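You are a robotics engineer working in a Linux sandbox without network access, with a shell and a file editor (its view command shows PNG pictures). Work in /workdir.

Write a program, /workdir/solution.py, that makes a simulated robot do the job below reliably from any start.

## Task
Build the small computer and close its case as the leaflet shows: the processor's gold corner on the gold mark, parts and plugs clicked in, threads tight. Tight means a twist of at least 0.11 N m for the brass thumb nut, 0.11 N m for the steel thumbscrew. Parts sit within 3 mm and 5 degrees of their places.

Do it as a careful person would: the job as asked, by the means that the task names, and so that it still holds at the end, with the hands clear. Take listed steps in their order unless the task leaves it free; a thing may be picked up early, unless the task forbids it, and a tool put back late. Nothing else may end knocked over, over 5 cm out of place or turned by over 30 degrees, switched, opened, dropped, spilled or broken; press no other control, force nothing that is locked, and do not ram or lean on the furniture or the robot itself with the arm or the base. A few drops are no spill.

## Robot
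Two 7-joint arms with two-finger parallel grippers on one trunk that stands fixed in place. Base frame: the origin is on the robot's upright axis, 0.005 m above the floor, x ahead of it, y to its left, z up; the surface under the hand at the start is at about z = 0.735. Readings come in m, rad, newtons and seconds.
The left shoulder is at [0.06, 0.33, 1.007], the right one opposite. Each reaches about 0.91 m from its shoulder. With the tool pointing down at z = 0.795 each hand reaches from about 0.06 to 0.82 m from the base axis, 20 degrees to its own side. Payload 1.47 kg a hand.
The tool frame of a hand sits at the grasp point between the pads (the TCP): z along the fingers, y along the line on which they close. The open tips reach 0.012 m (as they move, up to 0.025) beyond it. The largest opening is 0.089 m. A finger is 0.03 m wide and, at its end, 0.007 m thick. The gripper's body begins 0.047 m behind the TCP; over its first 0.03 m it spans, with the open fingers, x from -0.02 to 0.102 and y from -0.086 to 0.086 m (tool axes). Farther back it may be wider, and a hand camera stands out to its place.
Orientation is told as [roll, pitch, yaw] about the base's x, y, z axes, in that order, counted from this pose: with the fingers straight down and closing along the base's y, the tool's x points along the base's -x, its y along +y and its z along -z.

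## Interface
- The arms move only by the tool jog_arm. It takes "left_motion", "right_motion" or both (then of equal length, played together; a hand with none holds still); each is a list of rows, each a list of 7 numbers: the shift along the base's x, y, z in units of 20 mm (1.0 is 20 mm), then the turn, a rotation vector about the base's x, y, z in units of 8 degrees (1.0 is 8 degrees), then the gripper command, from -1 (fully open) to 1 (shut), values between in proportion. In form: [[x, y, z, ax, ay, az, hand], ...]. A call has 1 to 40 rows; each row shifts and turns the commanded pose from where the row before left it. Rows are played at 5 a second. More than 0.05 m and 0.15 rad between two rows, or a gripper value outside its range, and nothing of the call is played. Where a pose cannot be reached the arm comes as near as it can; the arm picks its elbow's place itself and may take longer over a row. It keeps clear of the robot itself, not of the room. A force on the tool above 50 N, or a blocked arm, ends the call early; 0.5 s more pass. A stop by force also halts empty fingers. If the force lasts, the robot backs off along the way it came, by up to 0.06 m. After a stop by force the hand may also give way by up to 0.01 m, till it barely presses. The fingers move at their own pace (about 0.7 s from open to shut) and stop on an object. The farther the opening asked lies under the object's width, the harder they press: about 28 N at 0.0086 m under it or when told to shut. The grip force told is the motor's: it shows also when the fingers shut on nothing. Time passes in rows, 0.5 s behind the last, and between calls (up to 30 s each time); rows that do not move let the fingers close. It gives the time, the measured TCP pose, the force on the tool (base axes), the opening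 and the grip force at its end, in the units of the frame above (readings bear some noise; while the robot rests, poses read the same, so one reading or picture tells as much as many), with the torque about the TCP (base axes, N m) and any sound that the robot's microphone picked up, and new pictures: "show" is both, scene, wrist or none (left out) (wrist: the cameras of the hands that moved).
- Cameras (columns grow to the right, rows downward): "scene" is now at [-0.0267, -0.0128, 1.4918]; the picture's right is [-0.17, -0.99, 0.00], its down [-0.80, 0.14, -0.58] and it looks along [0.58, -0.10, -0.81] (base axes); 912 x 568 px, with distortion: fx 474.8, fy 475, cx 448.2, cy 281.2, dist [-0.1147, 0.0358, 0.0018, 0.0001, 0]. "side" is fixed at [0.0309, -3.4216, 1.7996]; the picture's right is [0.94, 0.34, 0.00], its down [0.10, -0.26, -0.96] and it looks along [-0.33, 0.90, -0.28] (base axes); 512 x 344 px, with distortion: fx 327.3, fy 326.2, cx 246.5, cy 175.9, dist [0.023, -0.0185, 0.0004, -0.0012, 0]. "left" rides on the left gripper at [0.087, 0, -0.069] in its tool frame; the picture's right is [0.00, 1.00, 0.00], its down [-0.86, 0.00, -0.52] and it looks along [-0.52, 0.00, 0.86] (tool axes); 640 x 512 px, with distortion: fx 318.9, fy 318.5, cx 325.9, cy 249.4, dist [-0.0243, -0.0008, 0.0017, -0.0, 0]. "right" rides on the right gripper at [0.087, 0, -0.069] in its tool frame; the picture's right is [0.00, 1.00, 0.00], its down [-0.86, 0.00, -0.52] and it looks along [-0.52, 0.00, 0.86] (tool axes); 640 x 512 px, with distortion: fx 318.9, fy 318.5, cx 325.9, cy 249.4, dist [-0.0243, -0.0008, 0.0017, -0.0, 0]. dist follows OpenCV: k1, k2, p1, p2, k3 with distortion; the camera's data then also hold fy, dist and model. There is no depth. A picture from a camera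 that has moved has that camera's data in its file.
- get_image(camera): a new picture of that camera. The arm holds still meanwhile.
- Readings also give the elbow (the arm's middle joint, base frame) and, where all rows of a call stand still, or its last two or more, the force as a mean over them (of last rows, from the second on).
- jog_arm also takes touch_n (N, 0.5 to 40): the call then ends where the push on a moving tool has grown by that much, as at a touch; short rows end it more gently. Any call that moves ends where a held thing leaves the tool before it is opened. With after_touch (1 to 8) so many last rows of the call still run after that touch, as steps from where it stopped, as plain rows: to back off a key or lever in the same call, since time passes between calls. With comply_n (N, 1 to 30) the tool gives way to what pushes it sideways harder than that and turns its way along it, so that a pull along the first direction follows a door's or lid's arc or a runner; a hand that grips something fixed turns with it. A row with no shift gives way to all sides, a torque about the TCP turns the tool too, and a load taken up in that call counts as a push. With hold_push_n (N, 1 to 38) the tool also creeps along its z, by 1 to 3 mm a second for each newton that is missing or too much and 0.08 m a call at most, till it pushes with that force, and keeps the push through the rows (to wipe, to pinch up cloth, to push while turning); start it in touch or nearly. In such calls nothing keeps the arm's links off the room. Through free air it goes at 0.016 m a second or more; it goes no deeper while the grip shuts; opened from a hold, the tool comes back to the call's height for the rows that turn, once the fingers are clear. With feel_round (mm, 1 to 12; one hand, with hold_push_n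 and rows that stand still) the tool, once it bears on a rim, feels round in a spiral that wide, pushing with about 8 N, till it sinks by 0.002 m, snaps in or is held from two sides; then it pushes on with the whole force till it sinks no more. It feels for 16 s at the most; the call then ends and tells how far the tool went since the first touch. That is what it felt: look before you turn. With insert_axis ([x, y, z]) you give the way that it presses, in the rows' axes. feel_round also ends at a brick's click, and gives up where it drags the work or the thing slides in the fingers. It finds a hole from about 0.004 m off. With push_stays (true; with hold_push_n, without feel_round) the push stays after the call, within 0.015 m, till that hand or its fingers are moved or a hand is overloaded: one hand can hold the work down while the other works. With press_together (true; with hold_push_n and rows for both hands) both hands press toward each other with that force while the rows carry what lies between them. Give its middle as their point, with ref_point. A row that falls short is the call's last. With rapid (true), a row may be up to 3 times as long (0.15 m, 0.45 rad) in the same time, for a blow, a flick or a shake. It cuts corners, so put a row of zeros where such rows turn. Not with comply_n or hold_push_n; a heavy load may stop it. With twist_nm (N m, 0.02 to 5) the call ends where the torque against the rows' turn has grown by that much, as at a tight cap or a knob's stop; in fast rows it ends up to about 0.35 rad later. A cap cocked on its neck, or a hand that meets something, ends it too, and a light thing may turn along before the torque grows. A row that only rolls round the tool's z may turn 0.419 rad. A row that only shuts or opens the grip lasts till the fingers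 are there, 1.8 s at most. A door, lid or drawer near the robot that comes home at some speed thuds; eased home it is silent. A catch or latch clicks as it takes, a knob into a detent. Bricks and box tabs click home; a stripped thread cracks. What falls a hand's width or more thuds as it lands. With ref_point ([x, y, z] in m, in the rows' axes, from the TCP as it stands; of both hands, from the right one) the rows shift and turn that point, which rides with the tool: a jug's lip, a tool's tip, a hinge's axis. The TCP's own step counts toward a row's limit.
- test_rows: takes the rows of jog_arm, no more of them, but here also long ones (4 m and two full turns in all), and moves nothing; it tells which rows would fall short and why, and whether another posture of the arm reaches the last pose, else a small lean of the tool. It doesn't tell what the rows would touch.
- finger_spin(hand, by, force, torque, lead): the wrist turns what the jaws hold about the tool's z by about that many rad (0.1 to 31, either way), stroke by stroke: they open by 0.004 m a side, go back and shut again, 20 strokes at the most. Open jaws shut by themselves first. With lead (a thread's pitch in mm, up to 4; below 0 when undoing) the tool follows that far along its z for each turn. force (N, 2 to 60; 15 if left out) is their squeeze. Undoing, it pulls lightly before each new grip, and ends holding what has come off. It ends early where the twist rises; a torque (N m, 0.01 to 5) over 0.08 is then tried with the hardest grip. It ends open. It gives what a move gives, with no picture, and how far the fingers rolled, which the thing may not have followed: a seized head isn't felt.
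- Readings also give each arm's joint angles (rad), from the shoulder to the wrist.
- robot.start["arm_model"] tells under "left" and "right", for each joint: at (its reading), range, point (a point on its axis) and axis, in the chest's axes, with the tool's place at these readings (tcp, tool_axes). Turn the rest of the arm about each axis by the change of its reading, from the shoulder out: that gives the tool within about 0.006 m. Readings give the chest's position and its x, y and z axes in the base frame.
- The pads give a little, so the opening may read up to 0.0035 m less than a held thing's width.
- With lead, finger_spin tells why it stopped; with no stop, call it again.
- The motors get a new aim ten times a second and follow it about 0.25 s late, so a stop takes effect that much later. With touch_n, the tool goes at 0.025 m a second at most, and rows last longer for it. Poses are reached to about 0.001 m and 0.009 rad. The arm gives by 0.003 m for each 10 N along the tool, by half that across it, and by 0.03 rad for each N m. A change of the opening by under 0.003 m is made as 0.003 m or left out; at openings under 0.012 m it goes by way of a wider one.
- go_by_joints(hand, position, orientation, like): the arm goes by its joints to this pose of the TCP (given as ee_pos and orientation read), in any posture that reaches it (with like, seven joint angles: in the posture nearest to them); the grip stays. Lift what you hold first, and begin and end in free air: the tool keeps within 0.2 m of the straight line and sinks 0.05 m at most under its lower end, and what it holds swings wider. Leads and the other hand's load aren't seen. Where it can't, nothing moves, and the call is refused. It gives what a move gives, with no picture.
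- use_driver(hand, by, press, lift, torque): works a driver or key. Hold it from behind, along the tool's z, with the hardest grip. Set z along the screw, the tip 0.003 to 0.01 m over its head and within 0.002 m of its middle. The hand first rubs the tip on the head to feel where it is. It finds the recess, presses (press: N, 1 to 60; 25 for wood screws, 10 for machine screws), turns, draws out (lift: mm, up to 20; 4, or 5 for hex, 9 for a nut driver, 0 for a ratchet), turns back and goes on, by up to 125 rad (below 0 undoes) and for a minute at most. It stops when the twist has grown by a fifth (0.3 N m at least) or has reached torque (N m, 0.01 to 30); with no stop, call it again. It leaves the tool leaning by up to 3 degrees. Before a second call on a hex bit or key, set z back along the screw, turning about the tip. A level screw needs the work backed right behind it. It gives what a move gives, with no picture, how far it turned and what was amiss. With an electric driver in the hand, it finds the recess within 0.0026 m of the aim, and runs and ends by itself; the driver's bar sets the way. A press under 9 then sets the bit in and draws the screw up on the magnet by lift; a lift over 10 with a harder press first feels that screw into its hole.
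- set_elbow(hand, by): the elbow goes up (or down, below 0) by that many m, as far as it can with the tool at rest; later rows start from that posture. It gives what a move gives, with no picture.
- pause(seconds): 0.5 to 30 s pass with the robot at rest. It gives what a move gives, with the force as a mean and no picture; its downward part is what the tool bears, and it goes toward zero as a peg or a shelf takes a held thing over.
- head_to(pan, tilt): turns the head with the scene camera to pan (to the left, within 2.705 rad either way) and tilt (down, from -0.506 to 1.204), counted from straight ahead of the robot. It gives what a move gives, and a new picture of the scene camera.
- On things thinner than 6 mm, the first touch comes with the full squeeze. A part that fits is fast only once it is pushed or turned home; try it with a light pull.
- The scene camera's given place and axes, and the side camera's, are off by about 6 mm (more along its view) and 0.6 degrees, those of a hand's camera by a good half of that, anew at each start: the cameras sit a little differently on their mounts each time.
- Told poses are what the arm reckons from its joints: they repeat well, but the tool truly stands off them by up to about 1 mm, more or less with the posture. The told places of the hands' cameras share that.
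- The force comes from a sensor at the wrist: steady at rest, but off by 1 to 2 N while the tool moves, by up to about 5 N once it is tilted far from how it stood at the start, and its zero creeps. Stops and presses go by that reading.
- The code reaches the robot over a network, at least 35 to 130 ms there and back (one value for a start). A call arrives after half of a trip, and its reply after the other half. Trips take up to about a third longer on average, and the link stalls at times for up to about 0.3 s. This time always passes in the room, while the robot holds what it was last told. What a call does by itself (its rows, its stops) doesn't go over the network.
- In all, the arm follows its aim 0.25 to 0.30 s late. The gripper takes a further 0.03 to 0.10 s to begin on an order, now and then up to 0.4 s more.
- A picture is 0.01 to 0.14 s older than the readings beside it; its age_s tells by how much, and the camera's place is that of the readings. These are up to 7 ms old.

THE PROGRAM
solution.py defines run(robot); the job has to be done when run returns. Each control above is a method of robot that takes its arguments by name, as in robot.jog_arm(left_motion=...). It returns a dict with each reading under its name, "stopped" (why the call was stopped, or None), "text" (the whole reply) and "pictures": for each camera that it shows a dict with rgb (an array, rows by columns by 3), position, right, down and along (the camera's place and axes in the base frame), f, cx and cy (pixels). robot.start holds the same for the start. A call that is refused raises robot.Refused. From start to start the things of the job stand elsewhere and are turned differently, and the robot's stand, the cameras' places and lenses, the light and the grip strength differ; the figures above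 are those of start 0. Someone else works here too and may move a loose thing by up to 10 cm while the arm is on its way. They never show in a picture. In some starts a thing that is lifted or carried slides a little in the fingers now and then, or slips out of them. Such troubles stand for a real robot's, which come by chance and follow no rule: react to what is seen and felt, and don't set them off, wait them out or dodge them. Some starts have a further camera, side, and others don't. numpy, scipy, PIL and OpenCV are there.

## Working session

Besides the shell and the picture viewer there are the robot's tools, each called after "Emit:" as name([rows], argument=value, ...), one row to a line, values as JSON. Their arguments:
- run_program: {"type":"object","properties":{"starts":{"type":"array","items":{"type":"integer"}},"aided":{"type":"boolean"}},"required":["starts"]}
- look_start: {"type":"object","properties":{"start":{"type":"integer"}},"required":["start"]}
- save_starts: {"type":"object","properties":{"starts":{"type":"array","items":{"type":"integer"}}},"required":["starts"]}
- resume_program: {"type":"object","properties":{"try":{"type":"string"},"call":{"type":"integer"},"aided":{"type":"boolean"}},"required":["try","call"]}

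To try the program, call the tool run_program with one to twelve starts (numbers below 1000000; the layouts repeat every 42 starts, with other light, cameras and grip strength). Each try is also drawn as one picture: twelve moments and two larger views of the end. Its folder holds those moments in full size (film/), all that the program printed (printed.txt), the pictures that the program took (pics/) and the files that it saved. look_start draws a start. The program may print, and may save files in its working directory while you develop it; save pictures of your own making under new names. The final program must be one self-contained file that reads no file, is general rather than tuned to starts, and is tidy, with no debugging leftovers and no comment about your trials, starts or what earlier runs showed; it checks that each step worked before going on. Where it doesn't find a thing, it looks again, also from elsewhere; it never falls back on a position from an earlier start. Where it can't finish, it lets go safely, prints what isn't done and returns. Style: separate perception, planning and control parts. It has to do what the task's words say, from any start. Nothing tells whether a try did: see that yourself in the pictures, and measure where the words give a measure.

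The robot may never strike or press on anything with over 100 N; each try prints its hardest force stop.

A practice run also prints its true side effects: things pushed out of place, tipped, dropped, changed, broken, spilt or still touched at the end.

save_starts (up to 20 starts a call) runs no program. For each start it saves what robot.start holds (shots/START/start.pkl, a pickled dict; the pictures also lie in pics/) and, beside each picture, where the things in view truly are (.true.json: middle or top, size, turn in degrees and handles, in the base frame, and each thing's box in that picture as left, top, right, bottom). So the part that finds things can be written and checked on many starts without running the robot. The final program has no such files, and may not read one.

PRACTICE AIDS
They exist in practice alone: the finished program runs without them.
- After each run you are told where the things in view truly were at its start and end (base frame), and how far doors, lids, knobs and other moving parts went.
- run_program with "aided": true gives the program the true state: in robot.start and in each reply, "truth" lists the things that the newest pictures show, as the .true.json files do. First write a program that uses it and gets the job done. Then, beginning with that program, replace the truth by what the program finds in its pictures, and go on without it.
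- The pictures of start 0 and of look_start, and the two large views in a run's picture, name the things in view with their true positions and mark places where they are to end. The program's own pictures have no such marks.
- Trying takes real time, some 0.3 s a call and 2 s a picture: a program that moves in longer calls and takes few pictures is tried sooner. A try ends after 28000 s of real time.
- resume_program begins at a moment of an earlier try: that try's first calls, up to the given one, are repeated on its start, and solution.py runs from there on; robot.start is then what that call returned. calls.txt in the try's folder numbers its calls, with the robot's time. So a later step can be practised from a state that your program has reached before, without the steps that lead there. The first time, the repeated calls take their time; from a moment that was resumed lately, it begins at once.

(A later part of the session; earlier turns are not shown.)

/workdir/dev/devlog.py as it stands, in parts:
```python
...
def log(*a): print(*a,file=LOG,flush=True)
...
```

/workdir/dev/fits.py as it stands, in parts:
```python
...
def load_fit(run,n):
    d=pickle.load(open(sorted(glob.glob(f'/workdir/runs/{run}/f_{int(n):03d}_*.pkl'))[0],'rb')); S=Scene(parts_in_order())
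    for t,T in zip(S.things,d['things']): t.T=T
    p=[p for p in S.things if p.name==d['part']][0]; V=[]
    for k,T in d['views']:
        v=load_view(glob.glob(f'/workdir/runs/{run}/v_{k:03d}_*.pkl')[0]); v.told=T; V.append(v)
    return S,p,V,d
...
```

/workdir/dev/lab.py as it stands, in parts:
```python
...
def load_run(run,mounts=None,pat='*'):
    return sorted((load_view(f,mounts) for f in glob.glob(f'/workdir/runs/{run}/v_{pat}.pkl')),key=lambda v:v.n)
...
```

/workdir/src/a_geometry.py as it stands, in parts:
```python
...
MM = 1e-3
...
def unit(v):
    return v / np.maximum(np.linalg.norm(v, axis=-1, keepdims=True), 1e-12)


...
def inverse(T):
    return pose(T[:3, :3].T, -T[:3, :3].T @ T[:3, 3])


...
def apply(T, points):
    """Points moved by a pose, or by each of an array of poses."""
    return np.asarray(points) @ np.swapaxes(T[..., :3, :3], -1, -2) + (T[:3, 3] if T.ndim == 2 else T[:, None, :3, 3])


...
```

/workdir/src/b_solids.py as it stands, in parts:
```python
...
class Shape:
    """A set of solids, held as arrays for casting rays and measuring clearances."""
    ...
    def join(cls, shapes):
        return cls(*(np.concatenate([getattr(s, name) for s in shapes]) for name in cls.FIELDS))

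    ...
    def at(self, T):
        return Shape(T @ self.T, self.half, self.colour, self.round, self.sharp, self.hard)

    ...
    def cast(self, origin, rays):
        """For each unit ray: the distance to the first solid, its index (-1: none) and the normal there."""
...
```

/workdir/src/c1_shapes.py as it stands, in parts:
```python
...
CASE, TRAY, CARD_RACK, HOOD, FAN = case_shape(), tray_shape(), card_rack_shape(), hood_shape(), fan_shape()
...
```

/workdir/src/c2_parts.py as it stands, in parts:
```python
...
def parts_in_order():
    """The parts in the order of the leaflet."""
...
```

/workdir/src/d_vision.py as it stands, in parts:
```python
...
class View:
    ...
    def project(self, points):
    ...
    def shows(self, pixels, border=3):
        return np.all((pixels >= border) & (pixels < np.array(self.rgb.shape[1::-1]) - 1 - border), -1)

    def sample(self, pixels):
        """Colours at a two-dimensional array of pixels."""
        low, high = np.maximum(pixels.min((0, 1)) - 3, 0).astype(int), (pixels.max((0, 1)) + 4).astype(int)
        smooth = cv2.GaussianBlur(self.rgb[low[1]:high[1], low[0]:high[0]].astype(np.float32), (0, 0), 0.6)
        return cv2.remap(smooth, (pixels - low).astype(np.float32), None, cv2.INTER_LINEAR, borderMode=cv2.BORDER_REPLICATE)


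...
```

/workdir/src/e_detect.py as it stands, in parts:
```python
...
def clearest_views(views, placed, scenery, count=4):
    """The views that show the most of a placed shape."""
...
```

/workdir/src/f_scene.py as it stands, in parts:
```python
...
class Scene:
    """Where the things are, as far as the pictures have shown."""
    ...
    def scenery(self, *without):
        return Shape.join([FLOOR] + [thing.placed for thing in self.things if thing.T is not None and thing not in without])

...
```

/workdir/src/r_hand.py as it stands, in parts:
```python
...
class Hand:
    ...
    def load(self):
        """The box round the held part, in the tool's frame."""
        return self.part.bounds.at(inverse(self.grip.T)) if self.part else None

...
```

View /tmp/m.png

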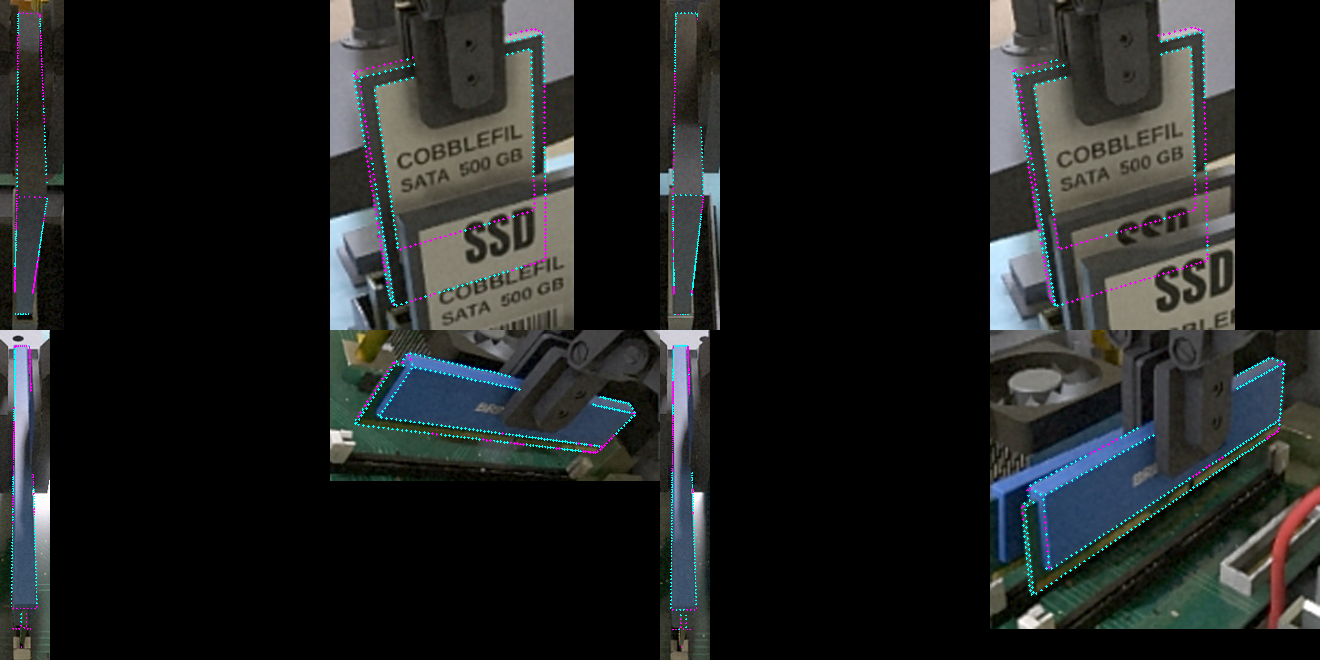

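```bash
cd /workdir && sed -n '/^class View/,/^class Edges/p' src/d_vision.py; cat src/e_detect.py | sed -n '1,40p'; python3 - <<'E'
import json,glob
seen={}
for f in glob.glob('/workdir/shots/[0-3]/pics/*.true.json'):
    d=json.load(open(f))
    for t in (d if isinstance(d,list) else d.get('things',[])): seen.setdefault(t['name'],t.get('size'))
print(seen)
E
```

```text
class View:
    """A picture of a hand's camera. `mount` is that camera's calibrated error, shared by its views."""

    def __init__(self, picture, mount, blinds):
        self.rgb = np.ascontiguousarray(picture["rgb"], np.uint8)
        axes = np.array([picture["right"], picture["down"], picture["along"]]).T
        self.told = pose(Rotation.from_matrix(axes).as_matrix(), picture["position"])
        self.K = np.array([[picture["f"], 0, picture["cx"]], [0, picture.get("fy", picture["f"]), picture["cy"]], [0, 0, 1]])
        self.dist = np.array(picture.get("dist", np.zeros(5)), float)
        self.mount, self.blinds = mount, blinds

    @classmethod
    def imagined(cls, T):
        """A blank view from a camera pose, for telling what would be in sight."""
        blank = dict(zip(("right", "down", "along", "position"), T[:3].T), rgb=np.zeros((512, 640, 3), np.uint8), f=320, cx=320, cy=256)
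        return cls(blank, np.eye(4), FLOOR[:0])

    @property
    def T(self):
        return self.told @ self.mount

    @property
    def eye(self):
        return self.T[:3, 3]

    def correct(self, change):
        self.told, self.blinds = change @ self.told, self.blinds.at(change)

    def project(self, points):
        local = apply(inverse(self.T), points)
        x, y = np.moveaxis(np.clip(local[..., :2] / np.maximum(local[..., 2:], 1e-4), -1.6, 1.6), -1, 0)
        k1, k2, p1, p2 = self.dist[:4]
        r2 = x * x + y * y
        bulge = 1 + k1 * r2 + k2 * r2 * r2
        return np.stack([self.K[0, 0] * (x * bulge + 2 * p1 * x * y + p2 * (r2 + 2 * x * x)) + self.K[0, 2],
                         self.K[1, 1] * (y * bulge + p1 * (r2 + 2 * y * y) + 2 * p2 * x * y) + self.K[1, 2]], -1)

    def shows(self, pixels, border=3):
        return np.all((pixels >= border) & (pixels < np.array(self.rgb.shape[1::-1]) - 1 - border), -1)

    def sample(self, pixels):
        """Colours at a two-dimensional array of pixels."""
        low, high = np.maximum(pixels.min((0, 1)) - 3, 0).astype(int), (pixels.max((0, 1)) + 4).astype(int)
        smooth = cv2.GaussianBlur(self.rgb[low[1]:high[1], low[0]:high[0]].astype(np.float32), (0, 0), 0.6)
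        return cv2.remap(smooth, (pixels - low).astype(np.float32), None, cv2.INTER_LINEAR, borderMode=cv2.BORDER_REPLICATE)


class Edges:
def likeness(rgb, colour):
    """How well pixels agree with a colour (0 to 1), allowing for shade and a colour cast."""
    apart = np.log((np.asarray(rgb, np.float32) + 15) / (np.asarray(colour, np.float32) + 15))
    shade = apart @ LUMA
    leeway = (0.04 + 0.4 * np.var(np.log(np.add(colour, 15)), -1)).astype(np.float32)
    return np.exp(-((apart * apart) @ LUMA - shade * shade) / leeway - ((shade + 0.15) / 0.75) ** 2)


def kinship(rgb, shape):
    """How much more pixels look like a shape than like the bench."""
    return np.max([likeness(rgb, colour) for colour in np.unique(shape.colour[shape.hard], axis=0)], 0) - likeness(rgb, BENCH_BLUE)


def colour_agreement(placed, views, scenery):
    """How well the pictures show a placed shape's colours where it should be in sight."""
    random = np.random.default_rng(0)
    volume = np.prod(placed.half + MM, 1)
    solids = random.choice(len(placed), 80, p=volume / volume.sum())
    points = placed.centre[solids] + np.einsum("nij,nj->ni", placed.R[solids], placed.half[solids] * random.uniform(-0.8, 0.8, (80, 3)))
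    agreement = [np.zeros(1)]
    for view in views:
        index, pixels = Shape.join([placed, scenery, view.blinds]).cast(view.eye, unit(points - view.eye))[1], view.project(points)
        seen = view.shows(pixels) & (index >= 0) & (index < len(placed))
        if seen.any():
            agreement.append(likeness(view.sample(pixels[None, seen])[0], placed.colour[index[seen]]))
    return np.concatenate(agreement).mean()


def clearest_views(views, placed, scenery, count=4):
    """The views that show the most of a placed shape."""
    corners = placed.bounds().corners()
    points = 0.6 * corners + 0.4 * corners.mean(0)

    def worth(view):
        depth = np.linalg.norm(points - view.eye, axis=1)
        free = Shape.join([scenery, view.blinds]).cast(view.eye, unit(points - view.eye))[0] > depth - 0.01
        return np.mean(free * view.shows(view.project(points)) / depth)

    ranked = sorted(((worth(view), i) for i, view in enumerate(views)), reverse=True)
    return [views[i] for value, i in ranked[:count] if value > 0]
{'black case hood': [0.346, 0.236, 0.152], 'square processor': [0.04, 0.04, 0.005], 'low fan cooler': [0.058, 0.106, 0.04], 'blue memory module': [0.007, 0.133, 0.034], 'green network card': [0.018, 0.103, 0.076], 'red sound card': [0.018, 0.103, 0.076], 'solid-state disk': [0.07, 0.007, 0.1], 'clock cell': [0.02, 0.003, 0.02], 'brass thumb nut': [0.018, 0.018, 0.049], 'orange heat sink': [0.032, 0.032, 0.02], 'white case fan': [0.06, 0.025, 0.06], 'black power plug': [0.011, 0.052, 0.03]}
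```

```bash
cd /workdir && cat > dev/t_fan.py <<'E'
exec(open('/workdir/dev/fits.py').read().split("if __name__")[0])
PHI=np.linspace(0,2*np.pi,112,endpoint=False); RAD=np.array((16,19,22,25))
def ring(x): return np.dstack(np.broadcast_arrays(x,RAD[:,None]*np.cos(PHI),30+RAD[:,None]*np.sin(PHI)))*MM
def evid(v,T,scenery,x0=0):
    eye=apply(inverse(T),v.eye); side=np.sign(eye[0]); out=[]
    for x,k in ((x0,7),(side*12.5,4)):
        P=apply(T,ring(x)); px=v.project(P); world=Shape.join([FAN.at(T),scenery,v.blinds]); idx=world.cast(v.eye,unit(P-v.eye).reshape(-1,3))[1].reshape(4,-1)
        ok=(idx>0)&(idx<len(FAN))&v.shows(px)
        if not ok.any(): return None
        rgb=v.sample(px); b=np.log((rgb[...,2]+10)/(rgb[...,0]+10)) if k==7 else np.log(rgb[...,0]+10); b-=ndimage.uniform_filter1d(b,16,axis=1,mode='wrap')
        out.append((b*ok*np.exp(7j*PHI)).mean(1) if k==7 else (b*ok)[:,::28].mean())
    return out[0],out[1],side,np.degrees(np.arccos(abs(unit(eye-(0,0,.03))[0]))),np.linalg.norm(eye)
def line(tag,v,T,sc):
    e=evid(v,T,sc)
    if e: z,s,side,ob,d=e; print(tag,'side %+d obl %2d d %.2f strut %5.2f'%(side,ob,d,s),'ph',(np.degrees(np.angle(z))/7%(360/28)).round(0),'k',int(np.degrees(np.angle(z[2]))/7%(360/7)//(360/28)),'amp',(abs(z)*100).round(0))
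if __name__=='__main__':
  for run in ('011_start1','014_start0','014_start6'):
    for f in sorted(glob.glob(f'runs/{run}/f_*fan.pkl'))[:4]:
        S,p,V,d=load_fit(run,int(os.path.basename(f).split('_')[1]))
        for v in V: line(run[:3]+run[9:]+' %d'%v.n,v,d['T'],S.scenery(p))
  for run in ('014_start0','014_start6','006_start5'):
    S=Scene(parts_in_order())
    for t,T in zip(S.things,pickle.load(open(f'runs/{run}/found.pkl','rb'))): t.T=T
    p=S.parts[10]; V=load_run(run,pickle.load(open(f'runs/{run}/cal.pkl','rb'))[0],'*survey')
    for v in clearest_views(V,p.placed,S.scenery(p),3): line(run[:3]+run[9:]+' s%d'%v.n,v,p.T,S.scenery(p))
E
python3 dev/t_fan.py 2>&1 | sed 's/  */ /g; s/\.\]/]/g; s/\. / /g'
```

```text
0111 277 side +1 obl 27 d 0.17 strut 1.38 ph [ 1 1 4 13] k 0 amp [ 5 11 6 1]
0111 282 side +1 obl 40 d 0.14 strut 0.89 ph [ 2 4 12 12] k 2 amp [2 1 2 2]
0111 288 side +1 obl 67 d 0.18 strut 0.79 ph [2 1 3 6] k 1 amp [4 5 3 2]
0111 300 side +1 obl 58 d 0.15 strut 0.34 ph [11 9 0 9] k 1 amp [5 5 3 2]
0111 299 side -1 obl 35 d 0.29 strut 0.15 ph [10 3 11 1] k 2 amp [5 5 2 4]
0140 597 side +1 obl 33 d 0.18 strut 1.35 ph [ 1 9 11 9] k 3 amp [5 6 3 5]
0140 602 side +1 obl 45 d 0.11 strut 1.12 ph [12 3 13 12] k 3 amp [5 4 1 3]
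0140 610 side -1 obl 50 d 0.20 strut -0.05 ph [ 7 6 11 3] k 0 amp [4 3 0 3]
0140 621 side -1 obl 42 d 0.17 strut -0.03 ph [9 1 8 0] k 0 amp [5 6 4 6]
0140 622 side +1 obl 75 d 0.29 strut 0.07 ph [0 2 9 5] k 3 amp [0 0 0 0]
0146 594 side -1 obl 28 d 0.18 strut 1.31 ph [10 11 13 1] k 0 amp [ 6 12 12 8]
0146 599 side -1 obl 40 d 0.14 strut 0.94 ph [ 4 10 7 2] k 3 amp [1 1 2 5]
0146 605 side +1 obl 65 d 0.19 strut 0.04 ph [ 9 2 11 5] k 2 amp [1 1 2 1]
0146 617 side +1 obl 58 d 0.16 strut 0.04 ph [11 1 5 3] k 1 amp [5 4 3 2]
0146 618 side -1 obl 53 d 0.28 strut 0.71 ph [11 3 5 6] k 0 amp [2 1 1 1]
0140 s17 side +1 obl 12 d 0.32 strut 1.50 ph [12 10 4 8] k 3 amp [12 9 7 7]
0140 s23 side +1 obl 27 d 0.37 strut 1.40 ph [ 2 13 9 0] k 1 amp [2 7 8 5]
0140 s19 side +1 obl 39 d 0.42 strut 1.24 ph [3 7 5 7] k 2 amp [3 4 1 2]
0146 s10 side -1 obl 18 d 0.47 strut 0.94 ph [12 12 1 3] k 1 amp [ 6 11 10 7]
0146 s8 side -1 obl 19 d 0.46 strut 1.02 ph [1 3 2 7] k 3 amp [4 5 2 3]
0146 s4 side -1 obl 28 d 0.50 strut 0.86 ph [ 2 3 12 2] k 0 amp [2 4 4 6]
0065 s14 side -1 obl 63 d 0.50 strut 0.06 ph [2 6 7 6] k 0 amp [1 2 2 3]
0065 s12 side -1 obl 71 d 0.51 strut -0.06 ph [11 6 11 10] k 0 amp [1 0 2 3]
```

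```bash
cd /workdir && wc -l src/*.py dev/*.py
```

```text
   115 src/a_geometry.py
   146 src/b_solids.py
    34 src/c0_gripper.py
   101 src/c1_shapes.py
   112 src/c2_parts.py
   209 src/d_vision.py
   106 src/e_detect.py
   193 src/f_scene.py
    90 src/k_kinematics.py
   116 src/m_paths.py
   278 src/n_grasps.py
   154 src/r_hand.py
   339 src/s_skills.py
    13 src/t_job.py
    74 dev/ba.py
    20 dev/base0.py
    65 dev/case2.py
    89 dev/collect1.py
    43 dev/collect2.py
    19 dev/devlog.py
    16 dev/exp.py
    51 dev/fake.py
    20 dev/fits.py
    29 dev/lab.py
    41 dev/meas.py
     4 dev/rep.py
     6 dev/sum_survey.py
     3 dev/t_dry.py
    25 dev/t_fan.py
    12 dev/t_grips.py
    16 dev/t_room.py
    14 dev/t_survey.py
    32 dev/tools.py
    37 dev/tune.py
    35 dev/tune_parts.py
     9 dev/views.py
    21 dev/x_stiff.py
  2687 total
```

```bash
cd /workdir && cat src/s_skills.py
```

```text
LEEWAY = 1.8 * MM  # how well the height of a held part is known
TIGHT = 0.16       # N m


class Builder:
    """The skills of the two hands. Each one checks its result and raises Failed if that is amiss."""

    def __init__(self, robot):
        readings = dict(robot.start)
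        self.hands = [Hand(robot, side, readings) for side in ("left", "right")]
        self.scene = Scene(parts_in_order())
        self.planner = Planner(self.scene, self.hands)

    def look(self, hand):
        return hand.look(self.planner.partner(hand))

    def look_at_case(self, *hands):
        """A view by each hand, with the arms' errors taken out by the look of the case."""
        views = [self.look(hand) for hand in hands]
        for hand, view, change in zip(hands, views, self.scene.anchor(views)):
            hand.correct(change)
            view.correct(change)
        return views

    def rise(self, hand):
        """Lifts a hand straight up until it is clear of everything."""
        clear = self.planner.reach(hand).above(hand.aim)
        if gap(clear, hand.aim)[0] > 0:
            hand.glide(clear, rest=0)

    def go(self, hand, *poses):
        """Brings a hand to the first pose from above, in a posture that suits the later ones too."""
        self.rise(hand)
        route, partner = self.planner.route(hand, poses), self.planner.partner(hand)
        if route is None and not partner.part and not self.is_parked(partner):
            self.park(partner)
            route = self.planner.route(hand, poses)
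        if route is None:
            self.planner.failures.append((hand, poses[0]))
            raise Failed(f"the {hand.side} arm has no free way")
        hand.swing(*route)
        if gap(hand.aim, poses[0])[0] > 0.003:
            hand.glide(poses[0])

    def carry(self, hand, goal, then):
        """Takes the held part to a goal, from where the tool will go on through other poses."""
        way = self.planner.carrying(hand.part, hand.part.T, goal)
        if not way:
            return self.go(hand, goal @ hand.grip.T, *then)
        self.park(self.planner.partner(hand))
        hand.glide(*(T @ hand.grip.T for T in way), pace=0.08, **({} if hand.part.meeting is None else {"touch_n": 7}))

    def is_parked(self, hand):
        return gap(hand.T, self.planner.parking(hand))[0] < 0.03

    def park(self, hand):
        if not self.is_parked(hand):
            self.rise(hand)
            hand.swing(*self.planner.route(hand, [self.planner.parking(hand)]) or ())

    def view_from(self, hand, target, sights):
        """A view from the first of some sights that the hand gets to, in a list that is empty if it gets to none."""
        self.rise(hand)
        route = self.planner.route_to_see(hand, target, sights)
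        hand.swing(*route)
        return [self.look(hand)] if route else []

    def view_from_above(self, hand, target, distance):
        sights = [(bearing(180, tilt), distance + further, [bearing(side)])
                  for further in (0, 0.06) for tilt in (0, 15, 30) for side in (0, -50, 50)]
        return self.view_from(hand, target, sights)

    def view_bench(self, hand, distance=0.45):
        """Views of the hand's half of the bench."""
        self.park(self.planner.partner(hand))
        self.rise(hand)
        hand.set_opening(0)
        inner, outer = (0.1, 0.4) if hand.side == "left" else (-0.16, -0.42)
        return [view for x, y in ((-0.17, outer), (0.14, outer), (0.19, inner), (-0.17, inner))
                for view in self.view_from_above(hand, apply(self.scene.case.T, (x, y, 0)), distance)]

    def view_case(self, hand):
        """Views of the case from all sides."""
        yaw, side, views = yaw_of(self.scene.case.T) / DEG, 1 if hand.side == "left" else -1, []
        for azimuth, tilt, toward in ((180, 30, 60), (90, 30, 0), (0, 15, 0), (-90, 15, -90), (150, 30, -135)):
            sights = [(bearing(yaw + side * azimuth, tilt * share), distance, [bearing(yaw + side * toward * share)])
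                      for share in (1, 0.6) for distance in (0.27, 0.31, 0.35, 0.39)]
            views += self.view_from(hand, apply(self.scene.case.T, (0, 0.02, 0.02)), sights)
        return views

    def survey(self):
        """Finds the case, calibrates both cameras on it and finds everything else."""
        left, scene = self.hands[0], self.scene
        self.park(self.hands[1])
        left.set_opening(0)
        if not any(scene.find_case(self.view_from_above(left, np.array((x, y, BENCH_HEIGHT)), 0.45))
                   for x, y in ((0.52, 0.05), (0.6, -0.05), (0.42, 0), (0.55, 0.15))):
            raise Failed("the case was not found")
        bench_views, case_views = [], []
        for hand in self.hands:
            bench_views += self.view_bench(hand)
            case_views += self.view_case(hand)
        if not scene.calibrate(case_views + bench_views):
            raise Failed("the cameras could not be calibrated")
        views = bench_views + case_views
        if not scene.find_fixtures(views):
            views += [view for hand in self.hands for view in self.view_bench(hand, 0.55)]
            if not scene.find_fixtures(views):
                raise Failed("the hood or a holder was not found")
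        for part in sorted(scene.parts, key=lambda part: -np.prod(part.bounds.half)):
            if part.T is None:
                scene.find_loose(part, views)

    def view_round(self, point, distance):
        """Views from above on either side of a point, by the nearer hand."""
        hand = self.hands[int(point[1] < 0)]
        self.park(self.planner.partner(hand))
        self.rise(hand)
        hand.set_opening(0)
        return [view for y in (-0.2, 0.2) for view in self.view_from_above(hand, point + distance * np.array((-0.1, y, 0)), distance)]

    def search(self, part):
        """Looks for a part that is not where it was thought to be: round that place, then all over the bench."""
        scene, holder = self.scene, self.scene.holder_of(part)
        if part.T is not None:
            views = self.view_round(np.r_[apply(part.T, part.middle)[:2], scene.level], 0.33 + part.size)
            if part is scene.hood or holder not in (None, scene.case):
                if scene.find_near(holder or part, [(holder or part).T], 90, views) and scene.follow_resting(part, views):
                    part.astray = False
                    return
            if scene.find_loose(part, views):
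                return
        if not scene.find_loose(part, [view for hand in self.hands for view in self.view_bench(hand, 0.38)]):
            raise Failed("it was not found")

    def grasp(self, stance, part):
        """Goes in along the fingers, shuts them and checks that they hold the part."""
        hand, T = stance.hand, stance.tool(part.T)
        hand.glide(stance.tool(part.T, 0.035), rest=0)
        if hand.touch((T - hand.aim)[:3, 3], 6, 0.02) and gap(hand.T, T)[0] > 0.003:
            hand.glide(stance.tool(part.T, APPROACH))
            self.planner.failures.append((hand, T))
            raise Failed("the fingers met something")
        hand.set_opening(0)
        if not max(-0.004, MM - stance.grip.width) < hand.width - stance.grip.width < 0.002:
            hand.set_opening(stance.opening)
            hand.glide(stance.tool(part.T, APPROACH))
            self.planner.failures.append((hand, T))
            raise Failed("the fingers missed it")
        centred = twist_between(T, hand.T) * (1, 0, 1, 0, 1, 0)
        part.home, hand.part, hand.grip = None, part, Grip(twisted(stance.grip.T, centred), stance.grip.width)

    def pick(self, part, costs):
        """Picks a part up after a close look; tells the hand that holds it."""
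        for _ in range(4):
            if part.T is None or part.astray:
                self.search(part)
            stance, planned = self.planner.picking(part, costs), part.T
            if stance is None:
                part.astray = True
                raise Failed("the fingers have no room to take it")
            hand, T = stance.hand, stance.tool(part.T)
            log("  pick", hand.side, [*part.grips, *part.spare_grips, stance.grip].index(stance.grip), "cost %.2f width %.1f open %.1f" % (stance.cost, stance.grip.width * 1e3, stance.opening * 1e3), pp(T))  #DEV
            self.rise(hand)
            hand.set_opening(stance.opening)
            self.go(hand, backward(T, APPROACH), T, *stance.later)
            part.astray = not self.scene.follow_resting(part, [self.look(hand)])
            if not part.astray and np.all(np.less(gap(planned, part.T), (0.004, 0.15))):
                self.grasp(stance, part)
                hand.glide(shift(z=0.01 if stance.later else 0.03) @ hand.aim, pace=0.05)
                return hand
        raise Failed("it could not be told where it lies")

    def set_aside(self, hand):
        """Lays the held part down in a free place on the bench."""
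        self.rise(hand)
        T = self.planner.free_place(hand)
        if T is None:
            raise Failed("there is no free place for it")
        log("  set aside", pp(T))  #DEV
        self.go(hand, shift(z=0.015) @ T, T)
        hand.touch(-Z * 0.025, 2.5, 0.008)
        hand.let_go(min(hand.grip.width + 0.01, WIDEST))
        hand.glide(backward(hand.aim, APPROACH), pace=0.05)

    def see_held(self, hand, views):
        """Finds how the part sits in the fingers."""
        if not self.scene.follow(hand.part, views, (1, 0.4, 1), (0.5, 2, 0.5), hand.T @ shift(z=0.015)):
            raise Failed("it is not in the fingers")
        hand.grip = Grip(inverse(hand.part.T) @ hand.T, hand.grip.width)

    def hand_over(self, giver, costs):
        """Passes the held part to the other hand, or sets it aside if that cannot take it."""
        part, taker = giver.part, self.planner.partner(giver)
        self.see_held(giver, [self.look(giver)])
        takings = sorted(self.planner.takings(part, giver, giver.grip, costs), key=lambda taking: taking.cost)[:6]
        meetings = [(*self.planner.meeting(giver, taking), taking) for taking in takings]
        meeting, cost, taking = min(meetings, key=lambda option: option[1] + option[2].cost, default=(None, np.inf, None))
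        if not np.isfinite(cost):
            return self.set_aside(giver)
        log("  hand over", (*part.grips, *part.spare_grips).index(taking.grip), "cost %.2f + %.2f" % (taking.cost, cost), pp(meeting @ giver.grip.T), pp(taking.tool(meeting)))  #DEV
        self.carry(giver, meeting, [meeting @ giver.grip.backed(APPROACH)])
        self.rise(taker)
        taker.set_opening(taking.opening)
        later = self.planner.carrying(part, part.T, self.scene.case.T @ part.seat)
        self.go(taker, taking.tool(part.T, 0.035) @ shift(z=-0.075), *map(taking.tool, [part.T, *later]))
        taker.glide(taking.tool(part.T, 0.035))
        if not self.scene.follow(part, [self.look(taker)], 1.2, 1.5):
            raise Failed("it was not seen between the hands")
        self.grasp(taking, part)
        giver.let_go(min(giver.grip.width + GIVING_SLACK, WIDEST))
        giver.glide(giver.aim @ shift(z=-2 * APPROACH))

    def line_up(self, hand, place):
        """Brings the held part close over its place in the case, as both cameras see it."""
        part, watcher = hand.part, self.planner.partner(hand)
        self.rise(watcher)
        watcher.set_opening(0)
        watcher.swing(*self.planner.route_to_watch(hand))
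        for _ in range(3):
            self.see_held(hand, self.look_at_case(hand, watcher))
            error = twist_between(self.scene.case.T @ place, part.T)
            log("  over seat", tw(self.scene.case.T @ place, part.T))  #DEV
            if np.hypot(*error[:2]) < 0.003 and np.linalg.norm(error[3:5]) < 3 * DEG:
                break
            hand.glide(shift(z=part.depth + HOVER) @ self.scene.case.T @ place @ hand.grip.T)
        hand.glide(shift(z=part.depth + 0.002) @ self.scene.case.T @ place @ hand.grip.T, pace=0.02, rest=2)

    def lower(self, hand, seat):
        """Lowers the held part until it rests in its seat, wiggling it in ever wider circles where it sticks."""
        part, home, radii, free = hand.part, seat @ hand.grip.T, [2.6 * MM, 1.8 * MM, 1.2 * MM, 0.6 * MM], True
        while radii:
            if free:
                hand.touch(Z * ((home - hand.T)[2, 3] - 0.003), 3, 0.006 + part.depth / 20)
            before = (hand.T - home)[2, 3]
            log("  down?", tw(seat, part.T))  #DEV
            if before < part.rest + LEEWAY and before < part.depth - LEEWAY:
                return
            hand.wiggle(shift(z=before) @ home, radii[-1])
            free = (hand.T - home)[2, 3] < before - 0.8 * MM
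            log("  wiggled", radii[-1] * 1e3, tw(seat, part.T))  #DEV
            if free:
                home[:2, 3] = hand.T[:2, 3]
            else:
                radii.pop()
            hand.jog([shift(z=(hand.T - home)[2, 3]) @ home])
            if (hand.T - home)[2, 3] < part.rest + LEEWAY:
                return
        hand.glide(shift(z=part.depth + HOVER) @ home, pace=0.03)
        raise Failed("it did not go into its seat")

    def click_in(self, hand, zero):
        """Presses down, harder step by step, until there is a click or the fingers slide."""
        start = hand.T[2, 3]
        for force in (8, 15, 21, 26, 30, 34, 38, 42):
            if hand.clicked or hand.T[2, 3] < start - 0.005:
                break
            force = hand.bear_down(force, zero)
        log("  clicked", hand.clicked, "%.1f N, sank %.1f" % (force, (start - hand.T[2, 3]) * 1e3))  #DEV
        hand.ease()

    def press_home(self, part):
        """Clicks in a part that rests in its seat, with the finger tips on its top; tells whether it clicked."""
        stance = self.planner.pressing(part)
        if stance is None:
            return False
        hand, T = stance.hand, stance.tool(self.scene.case.T @ part.seat)
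        self.rise(hand)
        hand.set_opening(stance.grip.width)
        self.go(hand, shift(z=0.012) @ T, T)
        zero, hand.clicked = hand.force, False
        hand.touch(-Z * 0.015, 3, 0.01)
        log("  top at", tw(T, hand.T))  #DEV
        if (hand.T - T)[2, 3] < part.rest + 2 * LEEWAY:
            self.click_in(hand, zero)
        hand.glide(shift(z=0.03) @ hand.aim, pace=0.05)
        return hand.clicked

    def screw_down(self, hand, seat):
        """Starts the thread, takes a new grip on its axis and turns; tells whether it ended tight and down in its seat."""
        part, start = hand.part, hand.part.T
        self.park(self.planner.partner(hand))
        hand.jog([hand.loaded(start @ turn(-Z * angle) @ hand.grip.T, 3 * Z) for angle in np.linspace(0, FIRST_TURN, 15)])
        hand.ease()
        log("  started", tw(seat, part.T))  #DEV
        axis = facing(seat[:3, 2], -hand.T[:3, 0], apply(seat, twist_between(seat, part.T)[2] * Z))
        centred = min((axis @ grip.T for grip in part.grips[:2]), key=lambda T: gap(T, hand.T)[1])
        log("  centre by", tw(hand.T, centred))  #DEV
        hand.let_go(hand.grip.width + 0.008)
        hand.glide(centred, pace=0.02)
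        stopped = next(filter(None, (hand.spin(31, lead=part.pitch, torque=TIGHT)["stopped"] for _ in range(5))), "")
        top = apply(seat, part.shape.corners())[:, 2].max() + tip_reach(0)
        hand.glide(shift(z=top + 0.009 - hand.aim[2, 3]) @ hand.aim, pace=0.05)
        hand.set_opening(0)
        hand.touch(-Z * 0.014, 2.5, 0.008)
        excess = hand.T[2, 3] - top
        log("  top at %.1f" % (excess * 1e3))  #DEV
        return "torque asked" in stopped and abs(excess) < 0.0025

    def put_in(self, stance):
        """Sets the held part into its seat, fastens it there and checks that."""
        hand, part, scene = stance.hand, stance.hand.part, self.scene
        place = part.seat @ stance.twin
        log("  seat", "cost %.2f open %.1f" % (stance.cost, stance.opening * 1e3), pp(scene.case.T @ place @ hand.grip.T))  #DEV
        self.carry(hand, shift(z=part.depth + HOVER) @ scene.case.T @ place, [stance.tool(scene.case.T @ part.seat), *stance.later])
        self.line_up(hand, place)
        seat, zero, hand.clicked = scene.case.T @ place, hand.force, False
        self.lower(hand, seat)
        if part.pitch:
            part.seated = self.screw_down(hand, seat)
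        else:
            if part.clicks:
                self.click_in(hand, zero)
            log("  FELT", part.name, pp(inverse(scene.case.T @ part.seat) @ part.T @ inverse(stance.twin)))  #DEV
            hand.let_go(stance.opening)
        hand.glide(shift(z=0.04) @ hand.aim, pace=0.05)
        views = self.look_at_case(*(each for each in self.hands if not self.is_parked(each)))
        part.T = scene.case.T @ place
        seen = scene.follow(part, views, 1, 1)
        log("  RESULT", part.name, pp(inverse(scene.case.T @ part.seat) @ part.T @ inverse(stance.twin)))  #DEV
        self.park(self.planner.partner(hand))
        if part.clicks:
            part.seated = hand.clicked or self.press_home(part)
        elif not part.pitch:
            part.seated = seen and np.all(np.less(gap(scene.case.T @ place, part.T), (0.0022, 3 * DEG)))
        if not part.seated:
            raise Failed("it is not fast in its seat")
        part.home, part.T = ("case", place), scene.case.T @ place

    def install(self, part):
        """Takes a part, from where it lies or from the hand that has it, to its seat."""
        costs = self.planner.costs_to_seat(part)
        for _ in range(5):
            hand = next((hand for hand in self.hands if hand.part), None) or self.pick(part, costs)
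            stance = self.planner.seating(part, hand, hand.grip)
            if stance:
                return self.put_in(stance)
            self.hand_over(hand, costs)
        raise Failed("no grip was found that can seat it")
```

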